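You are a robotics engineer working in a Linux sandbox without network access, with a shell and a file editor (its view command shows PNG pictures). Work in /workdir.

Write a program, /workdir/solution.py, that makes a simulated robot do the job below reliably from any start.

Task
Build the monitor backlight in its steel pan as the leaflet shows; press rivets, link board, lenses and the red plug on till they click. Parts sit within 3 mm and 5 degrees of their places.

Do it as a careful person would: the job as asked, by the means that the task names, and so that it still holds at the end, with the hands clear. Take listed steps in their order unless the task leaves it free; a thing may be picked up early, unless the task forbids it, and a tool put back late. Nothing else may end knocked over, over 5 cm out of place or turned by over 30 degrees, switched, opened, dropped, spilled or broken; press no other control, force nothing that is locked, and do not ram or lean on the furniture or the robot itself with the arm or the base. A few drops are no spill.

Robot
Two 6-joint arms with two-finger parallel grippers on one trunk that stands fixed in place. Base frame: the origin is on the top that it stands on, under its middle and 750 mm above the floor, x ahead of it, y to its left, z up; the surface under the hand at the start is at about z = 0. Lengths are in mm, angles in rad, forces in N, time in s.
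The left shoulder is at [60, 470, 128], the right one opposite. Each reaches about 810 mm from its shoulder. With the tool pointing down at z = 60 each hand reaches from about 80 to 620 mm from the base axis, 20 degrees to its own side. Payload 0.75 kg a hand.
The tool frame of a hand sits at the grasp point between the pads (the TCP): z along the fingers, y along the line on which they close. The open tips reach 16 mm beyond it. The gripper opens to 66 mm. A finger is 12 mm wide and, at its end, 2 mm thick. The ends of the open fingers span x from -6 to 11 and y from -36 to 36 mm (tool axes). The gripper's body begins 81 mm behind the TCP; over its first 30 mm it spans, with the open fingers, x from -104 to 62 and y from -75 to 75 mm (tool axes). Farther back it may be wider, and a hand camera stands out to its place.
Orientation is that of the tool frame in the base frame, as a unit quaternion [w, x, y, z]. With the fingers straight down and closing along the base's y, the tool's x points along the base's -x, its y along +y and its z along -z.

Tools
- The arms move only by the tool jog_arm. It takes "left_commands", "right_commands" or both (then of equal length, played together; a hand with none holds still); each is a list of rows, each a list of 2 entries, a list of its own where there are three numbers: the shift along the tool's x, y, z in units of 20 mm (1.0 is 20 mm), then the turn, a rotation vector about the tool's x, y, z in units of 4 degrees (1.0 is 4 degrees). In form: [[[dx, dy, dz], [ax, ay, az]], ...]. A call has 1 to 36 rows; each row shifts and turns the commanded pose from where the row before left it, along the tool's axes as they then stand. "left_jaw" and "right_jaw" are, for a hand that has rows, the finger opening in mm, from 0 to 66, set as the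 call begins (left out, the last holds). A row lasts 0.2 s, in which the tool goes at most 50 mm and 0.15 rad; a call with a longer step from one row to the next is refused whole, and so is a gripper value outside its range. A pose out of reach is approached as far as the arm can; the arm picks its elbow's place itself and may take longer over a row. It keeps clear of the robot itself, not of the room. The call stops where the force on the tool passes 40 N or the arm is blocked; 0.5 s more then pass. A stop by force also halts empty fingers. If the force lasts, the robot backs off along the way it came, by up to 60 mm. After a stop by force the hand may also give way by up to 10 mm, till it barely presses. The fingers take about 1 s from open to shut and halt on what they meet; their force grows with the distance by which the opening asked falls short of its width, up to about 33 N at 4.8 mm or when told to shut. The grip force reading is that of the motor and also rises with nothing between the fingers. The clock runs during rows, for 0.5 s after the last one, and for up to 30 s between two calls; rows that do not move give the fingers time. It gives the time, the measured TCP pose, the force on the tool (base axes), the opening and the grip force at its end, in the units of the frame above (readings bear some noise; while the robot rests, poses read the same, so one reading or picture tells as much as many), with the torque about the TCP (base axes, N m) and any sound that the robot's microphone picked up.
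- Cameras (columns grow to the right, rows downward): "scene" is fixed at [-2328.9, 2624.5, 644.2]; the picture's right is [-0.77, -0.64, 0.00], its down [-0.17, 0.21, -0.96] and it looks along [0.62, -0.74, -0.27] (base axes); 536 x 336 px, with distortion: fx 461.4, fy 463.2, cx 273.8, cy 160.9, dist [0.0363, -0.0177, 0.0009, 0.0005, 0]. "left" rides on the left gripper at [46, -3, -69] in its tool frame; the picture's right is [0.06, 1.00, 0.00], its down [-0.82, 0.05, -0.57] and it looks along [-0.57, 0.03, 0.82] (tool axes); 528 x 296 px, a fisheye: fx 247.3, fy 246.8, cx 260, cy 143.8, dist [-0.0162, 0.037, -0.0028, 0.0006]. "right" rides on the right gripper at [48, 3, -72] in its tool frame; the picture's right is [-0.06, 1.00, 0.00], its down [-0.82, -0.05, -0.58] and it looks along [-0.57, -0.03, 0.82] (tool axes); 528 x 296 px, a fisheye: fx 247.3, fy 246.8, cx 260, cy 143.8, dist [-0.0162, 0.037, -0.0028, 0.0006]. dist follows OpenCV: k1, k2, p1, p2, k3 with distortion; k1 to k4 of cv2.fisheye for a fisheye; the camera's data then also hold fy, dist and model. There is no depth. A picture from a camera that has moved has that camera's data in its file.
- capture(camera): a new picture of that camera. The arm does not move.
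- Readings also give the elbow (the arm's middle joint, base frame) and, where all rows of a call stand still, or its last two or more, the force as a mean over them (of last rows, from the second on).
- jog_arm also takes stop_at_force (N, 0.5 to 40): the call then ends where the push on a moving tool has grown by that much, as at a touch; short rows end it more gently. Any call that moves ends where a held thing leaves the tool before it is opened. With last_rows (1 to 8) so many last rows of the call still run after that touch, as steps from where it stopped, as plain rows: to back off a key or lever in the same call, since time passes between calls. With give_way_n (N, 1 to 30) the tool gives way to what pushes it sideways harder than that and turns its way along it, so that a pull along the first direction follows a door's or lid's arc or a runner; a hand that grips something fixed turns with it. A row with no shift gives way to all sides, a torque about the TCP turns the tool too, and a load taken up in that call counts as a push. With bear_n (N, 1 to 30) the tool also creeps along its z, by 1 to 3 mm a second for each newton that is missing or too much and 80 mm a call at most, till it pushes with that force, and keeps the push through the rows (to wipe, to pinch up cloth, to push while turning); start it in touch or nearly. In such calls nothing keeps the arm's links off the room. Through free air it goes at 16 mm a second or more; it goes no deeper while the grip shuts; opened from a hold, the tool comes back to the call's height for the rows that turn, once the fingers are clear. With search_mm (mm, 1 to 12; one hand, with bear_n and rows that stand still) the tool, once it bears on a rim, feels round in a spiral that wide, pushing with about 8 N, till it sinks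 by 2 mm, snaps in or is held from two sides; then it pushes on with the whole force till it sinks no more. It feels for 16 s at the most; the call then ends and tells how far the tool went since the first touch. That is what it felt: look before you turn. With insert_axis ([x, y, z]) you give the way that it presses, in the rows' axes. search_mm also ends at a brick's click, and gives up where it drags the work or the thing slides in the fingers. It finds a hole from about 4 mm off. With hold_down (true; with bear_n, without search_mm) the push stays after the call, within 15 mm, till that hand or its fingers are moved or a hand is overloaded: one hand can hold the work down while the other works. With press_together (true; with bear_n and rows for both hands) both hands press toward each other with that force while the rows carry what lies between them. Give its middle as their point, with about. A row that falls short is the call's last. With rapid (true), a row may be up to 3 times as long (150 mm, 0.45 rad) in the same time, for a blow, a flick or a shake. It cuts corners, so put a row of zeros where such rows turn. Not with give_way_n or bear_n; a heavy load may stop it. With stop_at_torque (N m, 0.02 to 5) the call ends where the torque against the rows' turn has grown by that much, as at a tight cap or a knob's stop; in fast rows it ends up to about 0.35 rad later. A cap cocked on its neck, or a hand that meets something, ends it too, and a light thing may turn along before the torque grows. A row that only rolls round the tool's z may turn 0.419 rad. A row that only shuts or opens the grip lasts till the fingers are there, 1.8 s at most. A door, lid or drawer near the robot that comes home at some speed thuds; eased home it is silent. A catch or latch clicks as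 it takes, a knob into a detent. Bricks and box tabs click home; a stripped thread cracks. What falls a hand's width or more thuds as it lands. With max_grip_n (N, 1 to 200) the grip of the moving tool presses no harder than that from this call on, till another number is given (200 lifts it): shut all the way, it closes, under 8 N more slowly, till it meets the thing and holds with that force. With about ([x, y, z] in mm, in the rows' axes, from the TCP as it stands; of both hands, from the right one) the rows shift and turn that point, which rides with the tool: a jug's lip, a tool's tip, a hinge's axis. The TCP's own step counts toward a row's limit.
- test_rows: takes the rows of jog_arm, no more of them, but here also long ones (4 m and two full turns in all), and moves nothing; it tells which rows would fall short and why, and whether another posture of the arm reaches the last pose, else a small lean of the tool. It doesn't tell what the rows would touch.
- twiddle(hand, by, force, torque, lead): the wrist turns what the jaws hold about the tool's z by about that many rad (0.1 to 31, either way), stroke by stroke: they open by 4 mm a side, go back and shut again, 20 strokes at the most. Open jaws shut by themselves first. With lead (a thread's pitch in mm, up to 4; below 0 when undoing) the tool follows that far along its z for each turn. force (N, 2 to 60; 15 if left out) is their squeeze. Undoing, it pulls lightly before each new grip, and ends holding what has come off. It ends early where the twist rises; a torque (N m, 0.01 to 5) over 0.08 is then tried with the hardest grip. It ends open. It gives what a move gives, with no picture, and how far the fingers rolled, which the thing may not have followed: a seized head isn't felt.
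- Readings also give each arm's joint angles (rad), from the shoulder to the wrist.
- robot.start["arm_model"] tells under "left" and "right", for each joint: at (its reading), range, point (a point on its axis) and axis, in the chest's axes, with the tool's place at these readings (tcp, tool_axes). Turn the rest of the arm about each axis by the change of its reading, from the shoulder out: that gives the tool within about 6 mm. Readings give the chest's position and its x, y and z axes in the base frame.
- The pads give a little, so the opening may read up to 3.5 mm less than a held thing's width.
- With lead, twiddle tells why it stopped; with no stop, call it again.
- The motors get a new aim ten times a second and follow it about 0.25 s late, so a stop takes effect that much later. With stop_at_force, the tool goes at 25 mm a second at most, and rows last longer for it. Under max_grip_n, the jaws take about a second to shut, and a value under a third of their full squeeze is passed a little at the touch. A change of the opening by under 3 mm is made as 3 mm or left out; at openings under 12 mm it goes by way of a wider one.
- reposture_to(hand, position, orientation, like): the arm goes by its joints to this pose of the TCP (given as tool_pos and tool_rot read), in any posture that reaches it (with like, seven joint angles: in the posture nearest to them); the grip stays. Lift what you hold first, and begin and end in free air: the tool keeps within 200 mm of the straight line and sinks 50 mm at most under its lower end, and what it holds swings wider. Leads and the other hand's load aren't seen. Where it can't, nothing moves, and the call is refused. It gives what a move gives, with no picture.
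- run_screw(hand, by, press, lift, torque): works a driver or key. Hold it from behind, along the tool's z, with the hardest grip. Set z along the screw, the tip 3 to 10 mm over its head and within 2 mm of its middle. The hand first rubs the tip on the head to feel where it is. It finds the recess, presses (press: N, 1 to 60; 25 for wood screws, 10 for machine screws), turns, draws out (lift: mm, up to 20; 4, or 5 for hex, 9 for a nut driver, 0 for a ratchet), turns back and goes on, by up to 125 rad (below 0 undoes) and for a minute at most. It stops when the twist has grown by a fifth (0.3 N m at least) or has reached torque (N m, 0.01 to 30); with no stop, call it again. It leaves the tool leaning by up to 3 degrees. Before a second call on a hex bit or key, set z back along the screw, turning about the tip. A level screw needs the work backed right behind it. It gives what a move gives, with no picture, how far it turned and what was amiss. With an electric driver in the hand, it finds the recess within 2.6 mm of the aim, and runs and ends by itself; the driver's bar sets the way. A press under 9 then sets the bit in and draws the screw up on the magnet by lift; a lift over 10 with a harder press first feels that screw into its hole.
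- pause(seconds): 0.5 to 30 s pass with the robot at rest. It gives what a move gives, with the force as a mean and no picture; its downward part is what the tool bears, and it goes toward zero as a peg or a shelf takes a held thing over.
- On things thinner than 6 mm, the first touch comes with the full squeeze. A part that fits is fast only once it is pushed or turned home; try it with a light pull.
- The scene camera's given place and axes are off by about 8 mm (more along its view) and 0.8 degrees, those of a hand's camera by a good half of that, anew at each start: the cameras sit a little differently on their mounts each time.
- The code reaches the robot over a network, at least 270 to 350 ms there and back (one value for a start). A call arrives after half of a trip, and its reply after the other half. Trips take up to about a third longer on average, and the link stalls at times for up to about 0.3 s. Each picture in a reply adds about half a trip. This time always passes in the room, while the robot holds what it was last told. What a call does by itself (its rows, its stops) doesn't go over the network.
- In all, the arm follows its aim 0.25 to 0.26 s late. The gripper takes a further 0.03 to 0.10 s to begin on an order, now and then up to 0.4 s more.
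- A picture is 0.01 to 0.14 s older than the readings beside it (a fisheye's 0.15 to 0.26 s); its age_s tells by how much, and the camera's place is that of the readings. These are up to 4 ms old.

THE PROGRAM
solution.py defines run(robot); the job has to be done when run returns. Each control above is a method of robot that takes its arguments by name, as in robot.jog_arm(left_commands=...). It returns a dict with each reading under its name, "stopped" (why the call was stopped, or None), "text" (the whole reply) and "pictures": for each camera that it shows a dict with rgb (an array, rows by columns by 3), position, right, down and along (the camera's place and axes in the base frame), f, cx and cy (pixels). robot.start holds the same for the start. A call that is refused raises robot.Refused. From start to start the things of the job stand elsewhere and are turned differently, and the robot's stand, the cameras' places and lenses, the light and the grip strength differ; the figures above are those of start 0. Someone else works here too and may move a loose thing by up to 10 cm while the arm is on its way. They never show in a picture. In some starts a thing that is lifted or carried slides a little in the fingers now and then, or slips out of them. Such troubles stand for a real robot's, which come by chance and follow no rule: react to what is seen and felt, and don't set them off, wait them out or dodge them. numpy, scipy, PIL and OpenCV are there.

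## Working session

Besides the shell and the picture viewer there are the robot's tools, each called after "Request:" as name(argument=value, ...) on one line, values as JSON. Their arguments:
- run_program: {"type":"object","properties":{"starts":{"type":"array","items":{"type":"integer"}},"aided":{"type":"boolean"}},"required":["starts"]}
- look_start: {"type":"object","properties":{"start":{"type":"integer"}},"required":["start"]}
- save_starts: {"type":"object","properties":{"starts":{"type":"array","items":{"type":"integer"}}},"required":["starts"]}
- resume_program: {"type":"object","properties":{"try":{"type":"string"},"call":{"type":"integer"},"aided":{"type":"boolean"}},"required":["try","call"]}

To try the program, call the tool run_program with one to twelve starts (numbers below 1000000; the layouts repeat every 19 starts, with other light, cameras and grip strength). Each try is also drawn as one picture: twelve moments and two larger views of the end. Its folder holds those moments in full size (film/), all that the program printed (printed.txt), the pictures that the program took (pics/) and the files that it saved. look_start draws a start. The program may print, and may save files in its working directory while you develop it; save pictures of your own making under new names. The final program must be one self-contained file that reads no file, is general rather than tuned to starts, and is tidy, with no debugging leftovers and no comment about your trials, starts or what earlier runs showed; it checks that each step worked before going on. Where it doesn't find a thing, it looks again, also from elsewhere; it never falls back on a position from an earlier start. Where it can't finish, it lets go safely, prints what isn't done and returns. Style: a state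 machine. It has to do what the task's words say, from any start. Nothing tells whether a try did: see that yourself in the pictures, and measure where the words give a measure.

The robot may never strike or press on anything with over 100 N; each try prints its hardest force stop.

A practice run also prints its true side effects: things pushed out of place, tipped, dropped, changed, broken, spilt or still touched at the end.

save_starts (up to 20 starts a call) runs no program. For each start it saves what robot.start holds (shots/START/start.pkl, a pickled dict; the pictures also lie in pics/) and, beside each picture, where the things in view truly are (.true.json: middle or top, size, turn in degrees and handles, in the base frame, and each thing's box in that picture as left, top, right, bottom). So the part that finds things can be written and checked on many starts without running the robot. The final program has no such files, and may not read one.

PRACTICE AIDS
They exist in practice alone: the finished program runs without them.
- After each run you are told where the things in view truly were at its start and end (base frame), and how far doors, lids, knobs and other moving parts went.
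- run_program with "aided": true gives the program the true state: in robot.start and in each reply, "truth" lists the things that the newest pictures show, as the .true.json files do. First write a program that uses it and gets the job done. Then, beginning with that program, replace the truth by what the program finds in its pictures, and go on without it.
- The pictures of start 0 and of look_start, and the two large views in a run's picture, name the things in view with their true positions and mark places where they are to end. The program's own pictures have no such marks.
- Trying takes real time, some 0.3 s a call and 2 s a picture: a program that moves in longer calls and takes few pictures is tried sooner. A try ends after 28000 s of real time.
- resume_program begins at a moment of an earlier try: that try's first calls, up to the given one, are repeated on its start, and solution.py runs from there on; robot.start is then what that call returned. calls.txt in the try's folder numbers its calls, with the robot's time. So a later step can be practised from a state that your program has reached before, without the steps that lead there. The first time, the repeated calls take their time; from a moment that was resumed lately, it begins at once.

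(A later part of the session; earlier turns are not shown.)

```bash
cd /workdir; cat src/f_cell.py src/g_parts.py src/h_plan.py
```

```text
from e_move import *
# ---------------------------------------------------------------- finding the kit


class Link:
    """The connection to the robot, with its latest readings and the number of clicks that were heard."""

    def __init__(self, robot):
        self.robot, self.reply, self.clicks = robot, robot.start, 0

    def call(self, name, **arguments):
        self.reply = getattr(self.robot, name)(**arguments)
        self.clicks += str(self.reply.get("heard")).count("snap")
        return self.reply


def plan_view(things, half, step):
    """Seen from above: 1 where these things are light, -1 where they are dark."""
    xs, ys = (np.arange(-n, n + 1, step) for n in half)
    eye = np.array([0, 0, 3000.0])
    points = np.stack(np.broadcast_arrays(xs[:, None], ys, 10.0), -1)
    paint = cast(eye, unit(points.reshape(-1, 3) - eye), things)[2].reshape(points.shape[:2])
    return np.where(PAINT_YUV[paint, 0] > 100, 1.0, -1.0).astype(np.float32)


def guess_kit(pictures, things, step=5.0):
    """Lays the pictures on the table and finds the kit's pattern there. Gives the base's pose in the kit."""
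    xs, ys = np.arange(-100, 900, step), np.arange(-750, 750, step)
    points = np.stack(np.broadcast_arrays(xs[:, None], ys, 10.0), -1)
    total, count = np.zeros(points.shape[:2], np.float32), np.zeros(points.shape[:2], np.float32)
    for picture in pictures:
        eye, pixels = picture.frame[:3, 3], picture.project(points)
        rays = unit(points - eye)
        free = cast(eye, rays.reshape(-1, 3), picture.riders())[0].reshape(count.shape) == 0
        seen = picture.inside(pixels) & free & (rays[..., 2] < -0.55)
        light = picture.sample(pixels)[..., 0]
        if seen.any():
            total += seen * np.tanh(4 * np.log((light + 1) / (0.55 * np.percentile(light[seen], 92))))
            count += seen
    total /= np.maximum(count, 1)
    pattern = np.pad(plan_view(things, (180, 350), step), ((35, 35), (8, 8)))
    middle, best = (np.array(pattern.shape[::-1]) - 1) / 2, (-np.inf, None)
    for turn in np.arange(-40, 41, 4.0):
        turned = cv2.warpAffine(pattern, cv2.getRotationMatrix2D(tuple(middle), turn, 1), pattern.shape[::-1])
        _, score, _, (column, row) = cv2.minMaxLoc(cv2.matchTemplate(total, turned, cv2.TM_CCORR))
        if score > best[0]:
            best = score, pose((xs[row] + middle[1] * step, ys[column] + middle[0] * step, 0), about(2, turn * DEG))
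    return inv(best[1])


def fit_camera(picture, things, sigma, stages, most=600):
    """Corrects the picture's pose so that the things fall where they are seen."""
    fit = Fit([picture], things, [], picture.frame @ FOCUS, sigma, stages, spacing=4, most=most)
    picture.frame = inv(fit.motion) @ picture.frame
    return fit


def search_camera(picture, things, guesses, sigma):
    """Like fit_camera, from several rough guesses."""
    tried = []
    for guess in guesses:
        picture.frame = guess
        tried.append((fit_camera(picture, things, sigma, ((6, 5), (3, 5), (2, 4), (1, 3), (1, 2))), picture.frame))
    fit, picture.frame = max(tried, key=lambda entry: entry[0].support)
    return fit


def fit_mount(arm, pictures):
    """Finds the camera's place on the hand, and its blur, from the open fingers' outlines."""
    lightest = copy.copy(pictures[0])
    lightest.rgb, lightest.own = np.max([p.rgb for p in pictures], 0), []
    lightest.tint(1)
    guesses = [arm.mount @ pose(d) for d in np.r_[[(0, 0, 0)], 7 * np.eye(3), -7 * np.eye(3), [12 * EZ, -12 * EZ]]]
    fit = search_camera(lightest, fingers(arm.opening), guesses, (7, 7, 9, 0.004, 0.004, 0.004))
    fit = fit_camera(lightest, fingers(arm.opening), (3, 3, 3, 0.01, 0.01, 0.01), ((1, 2), (1, 2)))
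    if fit.support > 0.4:
        arm.camera = arm.mount = lightest.frame
        arm.mount_weight = np.linalg.inv(2 * fit.cover + np.diag([0.1, 0.1, 0.3, 0.002, 0.002, 0.002]) ** 2)
    return fit.support


def fit_blur(pictures, things):
    blurs, misfits = np.array([0.6, 0.75, 0.9, 1.1, 1.3, 1.55, 1.8]), []
    for blur in blurs:
        for picture in pictures:
            picture.blur = blur
        misfits.append(np.mean(np.log(np.hstack([Profiles(p, things, [], 1, 6, 200).misfit.min(1) for p in pictures]))))
    return float(blurs[np.argmin(misfits)])


def place_picture(arm, picture):
    """Gives a picture the pose that the arm's readings say, and the fingers that are in its way."""
    picture.frame = arm.tip_at(picture.joints) @ arm.camera
    picture.own = [(solids, inv(arm.camera) @ place) for solids, place in fingers(picture.opening)]


def fit_arm(arm, pictures, things):
    """Calibrates an arm from its first pictures. Gives how many of them agree."""
    arm.base, arm.offsets, arm.sightings = np.eye(4), np.zeros(6), []
    for picture in pictures:
        place_picture(arm, picture)
    arm.base = guess_kit(pictures, things)
    for rough in (True, True, False):
        arm.sightings = []
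        for picture in pictures:
            place_picture(arm, picture)
            picture.balance(things)
            turns = np.r_[[(0, 0, 0)], 3 * DEG * np.eye(3)[:2], -3 * DEG * np.eye(3)[:2]] if rough else [(0, 0, 0)]
            fit = search_camera(picture, things, [picture.frame @ pose(rotation=rot(t)) for t in turns],
                                (15, 15, 15, 0.06, 0.06, 0.06) if rough else (3, 3, 3, 0.01, 0.01, 0.01))
            if fit.support > 0.4:
                arm.sightings.append((picture.joints, picture.frame @ FOCUS, 2 * fit.cover))
        if not arm.sightings:
            return 0
        misses = arm.calibrate(8)
    return int(np.sum(misses < 40))
from f_cell import *
# ---------------------------------------------------------------- the parts and how they can be held

STEEPEST, FLATTEST = 43 * DEG, -53 * DEG        # how far the hand can lean before it meets the table


def finger_points(depths=(0, 2, 4.5, 7.5, 11, 15, 20, 26, 33, 40)):
    """Points on both shut fingers, and the way in which each moves as they open."""
    one = np.array([(x, y, -d) for d in depths for y in (0.1 * d, 1.6 + 0.445 * d)
                    for x in np.linspace(-4.95 - 0.356 * d, 4.95 + 0.196 * d, 4)])
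    points = np.r_[one, one * [1, -1, 1]]
    return points, np.repeat([0.5 * EY, -0.5 * EY], len(one), 0)


def body_points():
    """Points on the rest of the hand and the wrist, from between the fingers' ends."""
    rows = [(26, -60, 55), (-35, -66, 55), (20, -88, 78), (-40, -88, 78), (50, -83, 11), (61, -95, 11),
            (-107, -112, 35), (-118, -130, 35), (-80, -155, 35), (20, -115, 78), (-40, -115, 78)]
    rows += [(x, z, 50) for x in (-45, 45) for z in (-170, -240)]
    return np.array([(x, y, z) for x, z, half in rows for y in np.linspace(-half, half, 2 + half // 13)], float)


(FINGER_POINTS, FINGER_WAYS), BODY_POINTS = finger_points(), body_points()


class Kind:
    """A kind of part.

    turns: the turns about its z that leave it looking the same (0 for any);
    rests: the turns about its x at which it lies still on a table;
    entry: how far above its seat it is clear of it.
    """

    def __init__(self, name, solids, turns, rests, entry):
        self.name, self.solids, self.turns, self.entry = name, solids, turns, entry
        self.points = np.vstack([np.linspace(a, b, 2 + int(norm(b - a) / 3))
                                 for s in solids for a, b in s.points[s.edges[s.sharp, :2]]] + [s.points for s in solids])
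        self.points = self.points[np.unique(self.points.round(1), axis=0, return_index=True)[1]]
        self.middle = (self.points.min(0) + self.points.max(0)) / 2
        self.reach = np.linalg.norm(self.points - self.middle, axis=1).max()
        self.rests = [self.lying(about(0, angle * DEG)) for angle in rests]
        self.grasps, self.widths, self.costs = np.zeros((0, 4, 4)), np.zeros(0), np.zeros(0)

    def lying(self, rotation):
        """Its pose with this rotation, its middle over the origin and its lowest point at height 0."""
        middle = rotation @ self.middle
        return pose((-middle[0], -middle[1], -(self.points @ rotation[2]).min()), rotation)

    def allow(self, heading, width, across, heights, leans, cost=0.0, deepest=4.0, at=0.0, avoid=(), floors=None):
        """Adds grasps on two faces width apart. Each goes as deep as the table and the part itself let it."""
        frame = about(2, heading)
        patch = np.array([(at + x, 0, z) for x in np.linspace(-across, across, 13)
                          for z in np.linspace(*heights, 15)]) @ frame.T
        fingers_open = FINGER_POINTS + FINGER_WAYS * (width + 2.5)
        for lean in leans:
            rotation = pointing(heading, lean * DEG)
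            under = [rest for rest in (self.rests if floors is None else floors) if rest[2, :3] @ rotation[:, 2] < -0.6]
            options = []
            for side in np.arange(-4, 4.1, 1.0):
                for depth in np.arange(deepest, -5, -0.5):
                    tip = pose(patch.mean(0) + rotation @ (side, 0, depth), rotation)
                    points = apply(tip, fingers_open)
                    if (all(apply(rest, points)[:, 2].min() > 1.2 for rest in under)
                            and all(solid.distance(points).min() > 0.9 for solid in self.solids + list(avoid))):
                        x, _, z = apply(inv(tip), patch).T
                        covered = np.mean((z < -0.7) & (x < 4.2 - 0.196 * z) & (x > -4.2 + 0.356 * z))
                        options.append((0.15 / (covered + 0.01) + 0.03 * abs(side), len(options), tip))
                        break
            if options and min(options)[0] < 1.6:
                self.grasps = np.r_[self.grasps, [min(options)[2]]]
                self.widths, self.costs = np.r_[self.widths, width], np.r_[self.costs, cost + min(options)[0]]

    def equals(self, place):
        """The poses that look the same as this one; of a round part that lies, those with a level y."""
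        if self.turns:
            return place @ turned(2, np.arange(self.turns) * 2 * np.pi / self.turns)
        level = np.arctan2(place[2, 1], place[2, 0])
        return place @ turned(2, level + np.arange(24) * np.pi / 12)


PAN = Kind("pan", pan_shape(), 1, (), 0.0)
BAR = Kind("bar", bar_shape(), 1, (0,), 6.3)
RIVET = Kind("rivet", rivet_shape(), 0, (90, 180), 7.0)
LINK = Kind("link board", link_shape(), 2, (0, 63.4, 105), 5.6)
LENS = Kind("lens", lens_shape(), 0, (0, 90, 180), 3.1)
PLUG = Kind("plug", plug_shape(), 1, (90, -90, 180), 6.8)
CORD_ROOT = Solid([(x, 2.2 * np.cos(t), 6.35 + 2.2 * np.sin(t)) for x in (8.9, 16) for t in np.arange(8) * np.pi / 4],
                  "red")


def list_grasps():
    every, upper = range(-180, 180, 10), range(-90, 91, 10)
    for heading in (np.pi / 2, -np.pi / 2):
        for at in (18.0, -37.0):
            BAR.allow(heading, 18.4, 4, (0, 3), range(-20, 21, 10), 0.2 * (at < 0), 2.8, at * np.sign(heading), floors=[])
    for kind, width, heights in ((RIVET, 11.6, (0.3, 8.7)), (LENS, 16.8, (0.3, 7.0))):
        kind.allow(0, width, 0, heights, every,
                   floors=[np.eye(4)] + [rest @ turned(2, a) for rest in kind.rests for a in (np.pi / 2, -np.pi / 2)])
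    LINK.allow(0, 10.8, 9, (2, 9.7), range(-40, 41, 10))
    LINK.allow(np.pi / 2, 18.2, 5.3, (2, 9.7), upper, 0.3,
               floors=[rest @ turned(2, a) for rest in LINK.rests for a in (0, np.pi)])
    for heading in (0, np.pi):
        PLUG.allow(heading, 11.0, 8.9, (0, 12.7), range(-40, 41, 10), avoid=[CORD_ROOT], floors=[np.eye(4)])
        PLUG.allow(heading + np.pi / 2, 17.8, 5.5, (0, 12.7), every, avoid=[CORD_ROOT], floors=[np.eye(4)] + PLUG.rests)


list_grasps()


class Part:
    def __init__(self, kind, place):
        self.kind, self.place = kind, place
        self.seated = False

    @property
    def middle(self):
        return apply(self.place, self.kind.middle)

    @property
    def thing(self):
        return self.kind.solids, self.place


class Seat:
    """Where a part belongs, on the pan or on another part."""

    def __init__(self, kind, on, position):
        self.kind, self.on, self.position = kind, on, position

    @property
    def place(self):
        place = self.on.place @ pose(self.position)
        return place if place[0, 0] > 0 else place @ turned(2, np.pi)

    def like(self, place):
        """The seat's pose, turned about its z to be as near to this pose as the part's shape allows."""
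        between = self.place[:3, :3].T @ place[:3, :3]
        turn = np.arctan2(between[1, 0] - between[0, 1], between[0, 0] + between[1, 1])
        return self.place @ turned(2, turn - wrap(turn, 2 * np.pi / self.kind.turns) if self.kind.turns else turn)
from g_parts import *
# ---------------------------------------------------------------- planning grasps and ways

TRAVEL = 58.0           # the fingertips' height between places
WALL = -575.0           # how far to the right the upper arm may swing
REGRASP = 4.0           # the cost of putting a part down on the way


class Ground:
    """The height of things as seen from above, in cells of a millimetre, also widened by some margins."""
    CORNER, SIZE = np.array([-420, -660]), np.array([800, 1320])

    def __init__(self, things=(), under=None):
        self.heights = np.zeros(self.SIZE, np.float32) if under is None else under.heights.copy()
        self.widened = {}
        for solids, place in things:
            for solid in solids:
                self.add(solid, place)

    def add(self, solid, place):
        corners = apply(place, solid.points)[:, :2] - self.CORNER
        low, high = (np.clip(v, 0, self.SIZE).astype(int) for v in (corners.min(0), corners.max(0) + 2))
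        xs, ys = (np.arange(low[k], high[k]) + self.CORNER[k] for k in (0, 1))
        top, bottom = np.full((len(xs), len(ys)), np.inf), -np.inf
        for plane in solid.planes:
            normal = place[:3, :3] @ plane[:3]
            level = normal @ place[:3, 3] - plane[3] - normal[0] * xs[:, None] - normal[1] * ys
            if normal[2] > -1e-4:
                top = np.minimum(top, level / max(normal[2], 1e-4))
            else:
                bottom = np.maximum(bottom, level / normal[2])
        patch = self.heights[low[0]:high[0], low[1]:high[1]]
        patch[:] = np.maximum(patch, np.where(top >= bottom, top, 0))

    def height(self, points, margin=0):
        if margin not in self.widened:
            disc = cv2.getStructuringElement(cv2.MORPH_ELLIPSE, (2 * margin + 1,) * 2)
            self.widened[margin] = cv2.dilate(self.heights, disc)
        cells = np.clip((points[..., :2] - self.CORNER + 0.5).astype(int), 0, self.SIZE - 1)
        return self.widened[margin][cells[..., 0], cells[..., 1]]

    def gap(self, points, margin):
        """How high the lowest of the points is above what lies within the margin of it."""
        return (points[..., 2] - self.height(points, margin)).min(-1)


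def surroundings(arms):
    """Room that is not the hands': the leaflet and cartons behind the kit, the wall, and the robot's stand."""
    leaflet = Solid([(x, y, z) for x, z in ((168, 0), (380, 0), (380, 292)) for y in (-232, 236)], "white")
    things = [([leaflet, box((255, 380), (-660, 660), (0, 90), "any"), box((-420, 380), (-660, -620), (0, 900), "any"),
                box((-130, 150), (345, 660), (0, 85), "any")], np.eye(4))]
    for arm in arms:
        x, y, _ = arm.shoulder
        things.append(([box((x - 105, x + 105), (y - 105, y + 105), (0, 50), "any"),
                        box((x - 70, x + 70), (y - 70, y + 70), (0, 175), "any"),
                        box((-100, 90), (-470, 470), (0, 30), "any"), box((-60, 45), (-70, 70), (0, 900), "any")],
                       arm.base))
    return things


def raised(tips, height=TRAVEL):
    return shifted(tips, np.maximum(height - tips[..., 2, 3], 12)[..., None] * EZ)


def strain(arm, tips):
    """How awkward these poses are for the arm; infinite where it cannot take them."""
    q = arm.joints_for(tips)
    corner = apply(arm.base, arm.shoulder + 300 * np.sin(q[..., 1, None]) * about(2, arm.sign * q[..., 0])[..., 0])
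    cost = (3 * np.maximum(0.95 - q[..., 2], 0) + 3 * np.maximum(0.6 - q[..., 4], 0)
            + 3 * np.maximum(q[..., 4] - 1.95, 0) + 0.12 * q[..., 3] ** 2 + 0.04 * q[..., 5] ** 2
            + 0.03 * np.maximum(WALL + 20 - corner[..., 1], 0))
    return np.where(np.all((q > JOINT_LOW) & (q < JOINT_HIGH), -1) & (corner[..., 1] > WALL), cost, np.inf)


def rate_hand(arm, ground, tips):
    """The cost of coming straight down to each of these poses, leaving aside what the fingers meet."""
    costs = np.full(tips.shape[:-2], np.inf)
    lean = np.arctan2(tips[..., 2, 0], -tips[..., 2, 2])
    able = (lean < STEEPEST) & (lean > FLATTEST) & (np.abs(tips[..., 2, 1]) < 0.3)
    some = tips[able]
    above = raised(some)
    cost = np.maximum(strain(arm, some), strain(arm, above)) + 0.7 * lean[able] ** 2 + 20 * some[:, 2, 1] ** 2
    cost[np.abs(arm.joints_for(some) - arm.joints_for(above)).max(-1, initial=0) > 0.6] = np.inf
    near = np.isfinite(cost)
    gap = ground.gap(spread_out(some[near], BODY_POINTS), 8)
    cost[near] += np.where(gap > 3, 0.06 * np.maximum(18 - gap, 0), np.inf)
    costs[able] = cost
    return costs


def finger_gap(ground, tips, openings, margin):
    return ground.gap(spread_out(tips, FINGER_POINTS + FINGER_WAYS * openings[..., None, None]), margin)


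class Options:
    """For each grasp of a part that lies in a given way: its cost to one arm, and the best pose of the fingers."""

    def __init__(self, arm, kind, place, ground, fingers_too=True, own=None, cord=None):
        tips = kind.equals(place)[:, None] @ kind.grasps
        costs = rate_hand(arm, ground, tips)
        openings = np.broadcast_to(kind.widths + 7, costs.shape).copy()
        able = np.isfinite(costs)
        if fingers_too and able.any():
            some, shut, cost = tips[able], openings[able] - 7, costs[able]
            cost += np.where(finger_gap(ground, some, shut, 1) > 0.3, 0, np.inf)
            tried = []
            for spare, price in ((13, 0.0), (9, 0.15), (6, 0.4)):
                tried.append(price + np.where(finger_gap(own or ground, some, shut + spare, 1) > 0.3, 0, np.inf)
                             + 0.6 * (finger_gap(ground, some, shut + spare, 3) < 0.3)
                             + (0 if cord is None else 0.15 * np.clip(-finger_gap(cord, some, shut + spare, 1), 0, 15)))
            costs[able], openings[able] = cost + np.min(tried, 0), shut + np.array([13, 9, 6])[np.argmin(tried, 0)]
        best = costs.argmin(0), np.arange(len(kind.grasps))
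        self.costs, self.tips, self.openings, self.place = costs[best], tips[best], openings[best], place


class Move:
    """One carry: which arm takes the part how, and where it leaves it."""

    def __init__(self, arm, part, grasp, start, end, final, cost):
        self.arm, self.part, self.final, self.cost = arm, part, final, cost
        self.grasp, self.width = part.kind.grasps[grasp], part.kind.widths[grasp]
        self.pick, self.opening = start.tips[grasp], start.openings[grasp]
        self.target = end.tips[grasp] @ inv(self.grasp)


def spare_places(kind, ground, spots):
    """Ways to lay a part down on those spots of the board that are free."""
    places = []
    for spot in spots:
        for rest in kind.rests:
            upright = not kind.turns and abs(rest[2, 2]) > 0.9
            for turn in [0] if upright else np.arange(12) * np.pi / 6:
                place = pose((*spot, BOARD_TOP), about(2, turn)) @ rest
                if ground.height(apply(place, kind.points), 13).max() < BOARD_TOP + 0.5:
                    places.append(place)
    return places


def plan_move(arms, part, seat, ground, spots, cord=None, direct=True, shunned=()):
    """The first carry on the cheapest way to the seat, with stops on the board where one grasp will not do."""
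    kind, own = part.kind, Ground([part.thing], ground)
    starts = [Options(arm, kind, part.place, ground, own=own, cord=cord) for arm in arms]
    ends = [Options(arm, kind, seat, ground) for arm in arms]
    first = np.array([start.costs for start in starts]) + kind.costs
    for side, tip in shunned:
        for row, arm, start in zip(first, arms, starts):
            row += (arm.side == side) * 2.0 * (np.abs(start.tips[:, :3, :3] - tip[:3, :3]).max((1, 2)) < 0.4)
    last = np.array([end.costs for end in ends])
    total = first + last + (0 if direct else np.inf)
    a, g = np.unravel_index(total.argmin(), total.shape)
    move = Move(arms[a], part, g, starts[a], ends[a], True, total[a, g])
    places = spare_places(kind, ground, spots) if move.cost > REGRASP + 1 else []
    if places:
        stops = [[Options(arm, kind, place, ground, False) for arm in arms] for place in places]
        costs = np.array([[option.costs for option in stop] for stop in stops])
        onward = (costs + kind.costs + last).min((1, 2))
        for _ in range(2):
            arriving = (costs + onward[:, None, None] + REGRASP).min(0)
            onward = np.minimum(onward, (costs + kind.costs + arriving).min((1, 2)))
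        far = np.array([0.002 * norm(place[:3, 3] - part.middle) for place in places])
        total = first + costs + (onward + far)[:, None, None] + REGRASP
        s, a, g = np.unravel_index(total.argmin(), total.shape)
        if total[s, a, g] < move.cost:
            move = Move(arms[a], part, g, starts[a], stops[s][a], False, total[s, a, g])
    return move if np.isfinite(move.cost) else None
```

```bash
cd /workdir; cat src/i_find.py src/j_work.py
```

```text
from h_plan import *
# ---------------------------------------------------------------- finding parts in pictures

TO_HUE = np.array([[0.33, 0.42, 0.25], [-1.0, 1.0, 0.0], [-0.5, -0.5, 1.0]])     # brightness, green, blue
LOOKS = {   # paint, how far its brightness and its hue may stray, and the length and width that it covers
    BAR: ("white", 0.2, 0.05, 196, 14), RIVET: ("black", 0.25, 0.06, 9, 9), LINK: ("green", 0.45, 0.2, 86, 10),
    LENS: ("lens", 0.25, 0.04, 13, 13), PLUG: ("red", 0.45, 0.25, 11, 11),
}


def hues(rgb):
    return np.log(np.maximum(rgb, 0) + 12) @ TO_HUE.T


def stencil(length, width, turn, step):
    """Weights that average over an oblong, or over a disc if it is as wide as long."""
    x = np.arange(-int(length / 2 / step) - 1, int(length / 2 / step) + 2) * step
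    along, across = x[:, None] * np.cos(turn) + x * np.sin(turn), x * np.cos(turn) - x[:, None] * np.sin(turn)
    inside = (length / 2 - np.hypot(along, across) if length == width
              else np.minimum(length / 2 - np.abs(along), width / 2 - np.abs(across)))
    weights = np.clip(inside / step + 0.5, 0, 1)
    return weights / weights.sum()


class Traces:
    """How much each spot of the table looks like each kind of part, rather than like what is known to be there."""
    STEP = 2.0

    def __init__(self, pictures, things, floor):
        xs, ys = np.arange(-250, 251, self.STEP), np.arange(-530, 361, self.STEP)
        self.points = np.stack(np.broadcast_arrays(xs[:, None], ys, 0.0), -1)
        self.open = floor.height(self.points) < 25
        self.points[..., 2] = np.minimum(floor.height(self.points), BOARD_TOP) + 5
        self.weight = np.zeros(self.open.shape)
        self.votes = {kind: np.zeros(self.open.shape) for kind in LOOKS}
        for picture in pictures:
            self.add(picture, things)

    def add(self, picture, things):
        to, pixels = self.points - picture.frame[:3, 3], picture.project(self.points)
        distance = np.linalg.norm(to, axis=-1)
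        steepness = -to[..., 2] / distance
        seen = picture.inside(pixels, 4) & (steepness > 0.55) & (distance < 380) & self.open
        paint, up = np.zeros(seen.shape, np.uint8), np.ones(seen.shape)
        _, _, paint[seen], up[seen] = cast(picture.frame[:3, 3], unit(to[seen]), things + picture.riders())
        seen &= cv2.dilate(np.uint8(paint == PAINT_NAMES.index("finger")), np.ones((5, 5))) == 0
        if not seen.any():
            return
        colour = hues(picture.sample(pixels, picture.rgb))
        known = hues(np.array([p[:3] for p in PAINTS.values()])[paint] * (0.6 + 0.4 * np.clip(up, 0, 1))[..., None])
        light = np.median((colour - known)[seen], 0)
        for number in np.unique(paint[seen]):
            mine = seen & (paint == number)
            if mine.sum() > 1500:
                known[mine] += np.median((colour - known)[mine], 0) - light
        uneven = np.where(seen[..., None], colour - known - light, np.indices(seen.shape).sum(0)[..., None] % 2 * 2 - 1)
        colour -= light + (cv2.medianBlur(np.uint8(np.clip(uneven * 150 + 128.5, 0, 255)), 25) - 128.0) / 150
        low, high = (f(known, np.ones((3, 3))) for f in (cv2.erode, cv2.dilate))
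        strange = np.sum(((colour - np.clip(colour, low, high)) / (0.15, 0.03, 0.04)) ** 2, -1)
        weight = seen * steepness ** 2 * (200 / np.maximum(distance, 150)) ** 2
        self.weight += weight
        for kind, (name, shade, tinge, _, _) in LOOKS.items():
            unlike = np.sum(((colour - hues(np.array(PAINTS[name][:3]))) / (shade, tinge, 1.5 * tinge)) ** 2, -1)
            self.votes[kind] += weight * np.clip((np.minimum(strange, 14) - unlike) / 6, 0, 1)

    def covers(self, point):
        cell = np.rint((point[:2] - self.points[0, 0, :2]) / self.STEP).astype(int)
        return self.weight[tuple(np.clip(cell, 0, np.array(self.open.shape) - 1))] > 0.3

    def peaks(self, kind, most):
        """The likeliest places of this kind of part, as (score, middle, heading of its length)."""
        length, width = LOOKS[kind][3:]
        turns = np.arange(36) * np.pi / 36 if length > width else [0.0]
        share = self.votes[kind] / (self.weight + 0.1)
        scores = np.array([cv2.filter2D(share, -1, stencil(length, width, turn, self.STEP)) for turn in turns])
        best, found = scores.max(0), []
        for _ in range(most):
            cell = np.unravel_index(best.argmax(), best.shape)
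            turn, to = turns[scores[(slice(None), *cell)].argmax()], self.points - self.points[cell]
            top = (best > 0.93 * best[cell]) & (np.linalg.norm(to, axis=-1) < 6)
            found.append((best[cell], self.points[top].mean(0) if top.any() else self.points[cell], turn))
            along, across, _ = np.moveaxis(np.abs(to @ about(2, turn)), -1, 0)
            best = np.where((along < length + 2) & (across < width + 2 + 0.1 * length), 0, best)
        return found


def dropped(kind, place, ground):
    """The pose lowered onto the ground, and tipped as far as that lets it sink."""
    middle = apply(place, kind.middle)
    tips = np.array([0, 1, 2, 3.5, 5, 7, 10, 14, 18, 23, 28, 32, 36, 40, 44]) * DEG
    ways = about(2, np.arange(8) * np.pi / 4)[:, None]
    turns = (ways @ about(0, tips) @ np.swapaxes(ways, -1, -2)).reshape(-1, 3, 3)
    places = pose(middle, turns) @ pose(-middle) @ place
    gaps = ground.gap(spread_out(places, kind.points), 0)
    best = np.argmax(gaps - 1.5 * np.tile(tips, 8))
    return shifted(places[best], -gaps[best] * EZ)


def guesses_for(kind, middle, ground, heading=0.0):
    """The ways in which a part may lie with its middle about here; the heading is that of a long part."""
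    holders = {RIVET: RIVET_HOLDERS, PLUG: [PLUG_HOLDER]}.get(kind, [])
    guesses = [pose((*holder, HOLDER_TOP), about(2, np.pi / 2)) for holder in holders if norm(middle[:2] - holder) < 14]
    for rest in kind.rests:
        level = abs(rest[2, 2]) > 0.9
        if kind is BAR:
            turns = [heading - np.pi / 2, heading + np.pi / 2]
        elif kind is LINK:
            turns = [heading, heading + np.pi][:2 - level]
        else:
            turns = [0] if level and not kind.turns else np.arange(12) * np.pi / 6
        guesses += [dropped(kind, pose((*middle[:2], 0), about(2, turn)) @ rest, ground) for turn in turns]
    return guesses


def refine(kind, place, pictures, others, sigma=(1.5, 1.5, 0.7, 0.05, 0.05, 0.1), stages=((1, 3), (1, 2)), most=300):
    """The pose near this one that fits the pictures best, and that fit."""
    fit = Fit(pictures, [(kind.solids, place)], others, pose(apply(place, kind.middle)), sigma, stages, 2.5, most)
    return fit.motion @ place, fit


def locate(kind, guesses, pictures, others):
    """Tries all guesses roughly and the best ones closely. Gives (pose, fit) pairs, the best first."""
    rough = [refine(kind, g, pictures, others, (3, 3, 1, 0.1, 0.1, 0.25), ((2, 5), (1, 3)), 120) for g in guesses]
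    rough.sort(key=lambda entry: -entry[1].support)
    fine = [refine(kind, place, pictures, others) for place, _ in rough[:5]]
    return sorted(fine, key=lambda entry: -entry[1].support)


def best_views(pictures, point, count):
    """The pictures that show a point best."""
    rated = []
    for picture in pictures:
        around, eye = point + 9 * np.r_[np.eye(3)[:2], -np.eye(3)[:2]], picture.frame[:3, 3]
        if picture.inside(picture.project(around), 6).all() and not cast(eye, unit(around - eye), picture.riders())[0].any():
            rated.append(((eye - point)[2] ** 0.5 / norm(eye - point) ** 1.5, len(rated), picture))
    return [picture for _, _, picture in sorted(rated, reverse=True)[:count]]
from i_find import *
# ---------------------------------------------------------------- the two arms at the kit

SURVEY = ((270, 200, 200, -10, 20), (330, 130, 170, -75, 15), (260, 30, 160, -110, 5),
          (250, 60, 130, 20, 10), (300, 170, 130, -40, -10))


class Cell:
    """Both arms, what is known of the parts, and the ways to look and move among them."""

    def __init__(self, robot):
        self.link = Link(robot)
        self.arms = [Arm("left", self.link), Arm("right", self.link)]
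        self.pan = Part(PAN, np.eye(4))
        self.pan.seated = True
        self.parts = [self.pan] + [Part(BAR, pose((0, y, REST_TOP), about(2, np.pi / 2))) for y in REST_YS]
        self.floor, self.pictures = None, []

    def things(self, without=None):
        return [(KIT, np.eye(4))] + [part.thing for part in self.parts if part is not without]

    def landmarks(self):
        return [(KIT, np.eye(4))] + [part.thing for part in self.parts if part.kind in (PAN, BAR) and not self.holder(part)]

    def holder(self, part):
        return next((arm for arm in self.arms if arm.load and arm.load[0] is part), None)

    def ground(self, without=None):
        return Ground(self.things(without)[1:], self.floor)

    def snap(self, arm):
        picture = Picture(self.link.robot.capture(camera=arm.side)["pictures"][arm.side])
        picture.joints, picture.opening, picture.blur = arm.joints, arm.opening, arm.blur
        place_picture(arm, picture)
        return picture

    def look(self, arm):
        """A picture, with its colours balanced and its pose checked against the kit."""
        picture = self.snap(arm)
        fingers_only = list(picture.own)
        if arm.load:
            picture.own.append((arm.load[0].kind.solids, inv(arm.camera) @ arm.load[1]))
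        factors = picture.balance(self.things())
        if factors is None:
            picture.tint(arm.colours)
        else:
            arm.colours = factors
        fit = fit_camera(picture, self.landmarks(), (1.5, 1.5, 1.5, 0.008, 0.008, 0.008), ((2, 3), (1, 3), (1, 2)))
        if fit.support > 0.35 and fit.count > 80:
            arm.sightings.append((picture.joints, picture.frame @ FOCUS, 2 * fit.cover))
            arm.calibrate()
        place_picture(arm, picture)
        if fit.count > 80:
            fit_camera(picture, self.landmarks(), (0.3, 0.3, 0.3, 0.002, 0.002, 0.002), ((1, 2),))
        picture.own, picture.support = fingers_only, fit.support
        return picture

    def calibrate(self, arm):
        side, pictures = -arm.sign, []
        for x, y, z, heading, lean in SURVEY:
            q = arm.solve(pose((x, side * y, z + 15), pointing(side * heading * DEG, lean * DEG)))
            if pictures:
                arm.follow([q], rest=1)
            else:
                arm.anchor(q)
            pictures.append(self.snap(arm))
        fit_mount(arm, pictures)
        agreeing = fit_arm(arm, pictures, self.landmarks())
        arm.blur = fit_blur(pictures, self.landmarks())
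        self.pictures += pictures
        return agreeing

    def park(self, arm):
        spot = arm.base @ pose((270, -arm.sign * 340, 130), pointing(arm.sign * 0.55))
        if norm(arm.tip[:3, 3] - spot[:3, 3]) > 40:
            if self.floor is None:
                arm.follow([arm.joints_for(spot)])
            else:
                self.travel(arm, spot)

    def make_room(self, arm, tip):
        """Parks the other arm if it is anywhere near."""
        other = next(a for a in self.arms if a is not arm)
        self.park(other)

    def travel(self, arm, tip, **options):
        """Rises, swings over whatever lies between, and comes down to the pose."""
        part = arm.load[0] if arm.load else None
        ground, start = self.ground(part), arm.tip
        points = np.r_[BODY_POINTS, FINGER_POINTS[::3] + FINGER_WAYS[::3] * arm.opening]
        if part:
            points = np.r_[points, apply(arm.load[1], part.kind.points[::4])]
        ends = [t if t[2, 3] > TRAVEL - 14 else raised(t) for t in (start, tip)]
        first, last = (arm.joints_for(t) for t in ends)
        count = 1 + int(max(np.abs(last - first).max() / 0.12, norm(tip[:3, 3] - start[:3, 3]) / 30))
        tips = np.array([arm.tip_at(q) for q in np.linspace(first, last, count + 1)])
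        level = np.linspace(ends[0][2, 3], ends[1][2, 3], count + 1)
        tips = shifted(tips, np.maximum(level - tips[:, 2, 3], 0)[:, None] * EZ)
        lifts = np.clip(14 - ground.gap(spread_out(tips, points), 8), 0, 90) * (count > 1)
        lifts = (lifts[:, None] - 12 * np.abs(np.subtract.outer(*[np.arange(count + 1)] * 2))).max(0)
        tips = list(shifted(tips, lifts[:, None] * EZ))
        return arm.follow(list(arm.joints_for(np.array(line(start, tips[0]) + tips[1:] + line(tips[-1], tip)))), **options)

    def viewpoints(self, arm, point, ground, lean, heading, ahead=(8, 0, 42)):
        """A pose near the given lean and heading from which the camera sees the point well, and its cost."""
        shoulder = apply(arm.base, arm.shoulder)
        natural = np.arctan2(*(point - shoulder)[1::-1])
        turns, leans = np.meshgrid(np.arange(-150, 151, 15) * DEG, np.arange(-35, 41, 5) * DEG)
        rotations = pointing(natural + turns.ravel(), leans.ravel())
        tips = pose(point - rotations @ ahead, rotations)
        tips = shifted(tips, np.maximum(TRAVEL - 10 - tips[:, 2, 3], 0)[:, None] * EZ)
        costs = (0.4 * rate_hand(arm, ground, tips) + 3 * (leans.ravel() - lean) ** 2 + 0.5 * (turns.ravel() - heading) ** 2)
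        return tips[costs.argmin()], costs.min()

    def close_views(self, point, prefer=None):
        """Two pictures of a place from different sides."""
        ground = self.ground()
        plans = [[self.viewpoints(arm, point, ground, lean * DEG, heading * DEG) for lean, heading in ((-22, 35), (12, -20))]
                 for arm in self.arms]
        costs = [sum(cost for _, cost in plan) - 0.6 * (arm is prefer) for arm, plan in zip(self.arms, plans)]
        arm, pictures = self.arms[np.argmin(costs)], []
        for tip, cost in plans[np.argmin(costs)]:
            if np.isfinite(cost):
                self.make_room(arm, tip)
                self.travel(arm, tip, jaw=66, rest=1)
                pictures.append(self.look(arm))
        return pictures

    def overview(self, point, prefer=None):
        """A picture from high over a place."""
        ground = self.ground()
        plans = [self.viewpoints(arm, np.array(point, float), ground, 20 * DEG, 0, (-30, 0, 100)) for arm in self.arms]
        best = np.argmin([cost - 0.3 * (arm is prefer) for arm, (_, cost) in zip(self.arms, plans)])
        arm, tip = self.arms[best], plans[best][0]
        self.make_room(arm, tip)
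        self.travel(arm, tip, jaw=66, rest=1)
        return arm, self.look(arm)

    def see_load(self, arm, picture):
        """Finds where the held part sits between the fingers. Gives how well that fits."""
        part, hold = arm.load
        tip = picture.frame @ inv(arm.camera)
        place, others = tip @ hold, self.things(part)
        pivot = pose(tip[:3, 3] - 1.5 * tip[:3, 2], tip[:3, :3])
        turn = 0.02 if part.kind is BAR else 0.06
        fit = Fit([picture], [(part.kind.solids, place)], others, pivot,
                  (0.7, 0.4, 0.4, 0.01, turn, 0.02), ((2, 3), (1, 3), (1, 2)), 2.0)
        arm.load = part, inv(tip) @ fit.motion @ place
        part.place = fit.motion @ place
        return fit

    def see_seat(self, picture, seat):
        """Finds where the pan has got to in its jig, and then the part that bears the seat."""
        built = [part for part in self.parts if part.seated]
        others = [(KIT, np.eye(4))] + [part.thing for part in self.parts if not part.seated]
        fit = Fit([picture], [part.thing for part in built], others, pose(seat.place[:3, 3]),
                  (0.6, 0.6, 0.1, 0.0005, 0.0005, 0.004), ((1, 3), (1, 2)))
        for part in built:
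            part.place = fit.motion @ part.place
        note("pan", fit.support, fit.count, fit.twist[:3], self.pan.place[:3, 3])
        if seat.on is not self.pan:
            fit = Fit([picture], [seat.on.thing], self.things(seat.on), pose(seat.place[:3, 3]),
                      (0.3, 0.3, 0.05, 0.0005, 0.0005, 0.003), ((1, 2), (1, 2)), 2.0)
            seat.on.place = fit.motion @ seat.on.place
            note("on", fit.support, fit.count, fit.twist[:3])


def note(*words):
    print("   ", *(round(w, 2) if isinstance(w, float) else w for w in words))
```

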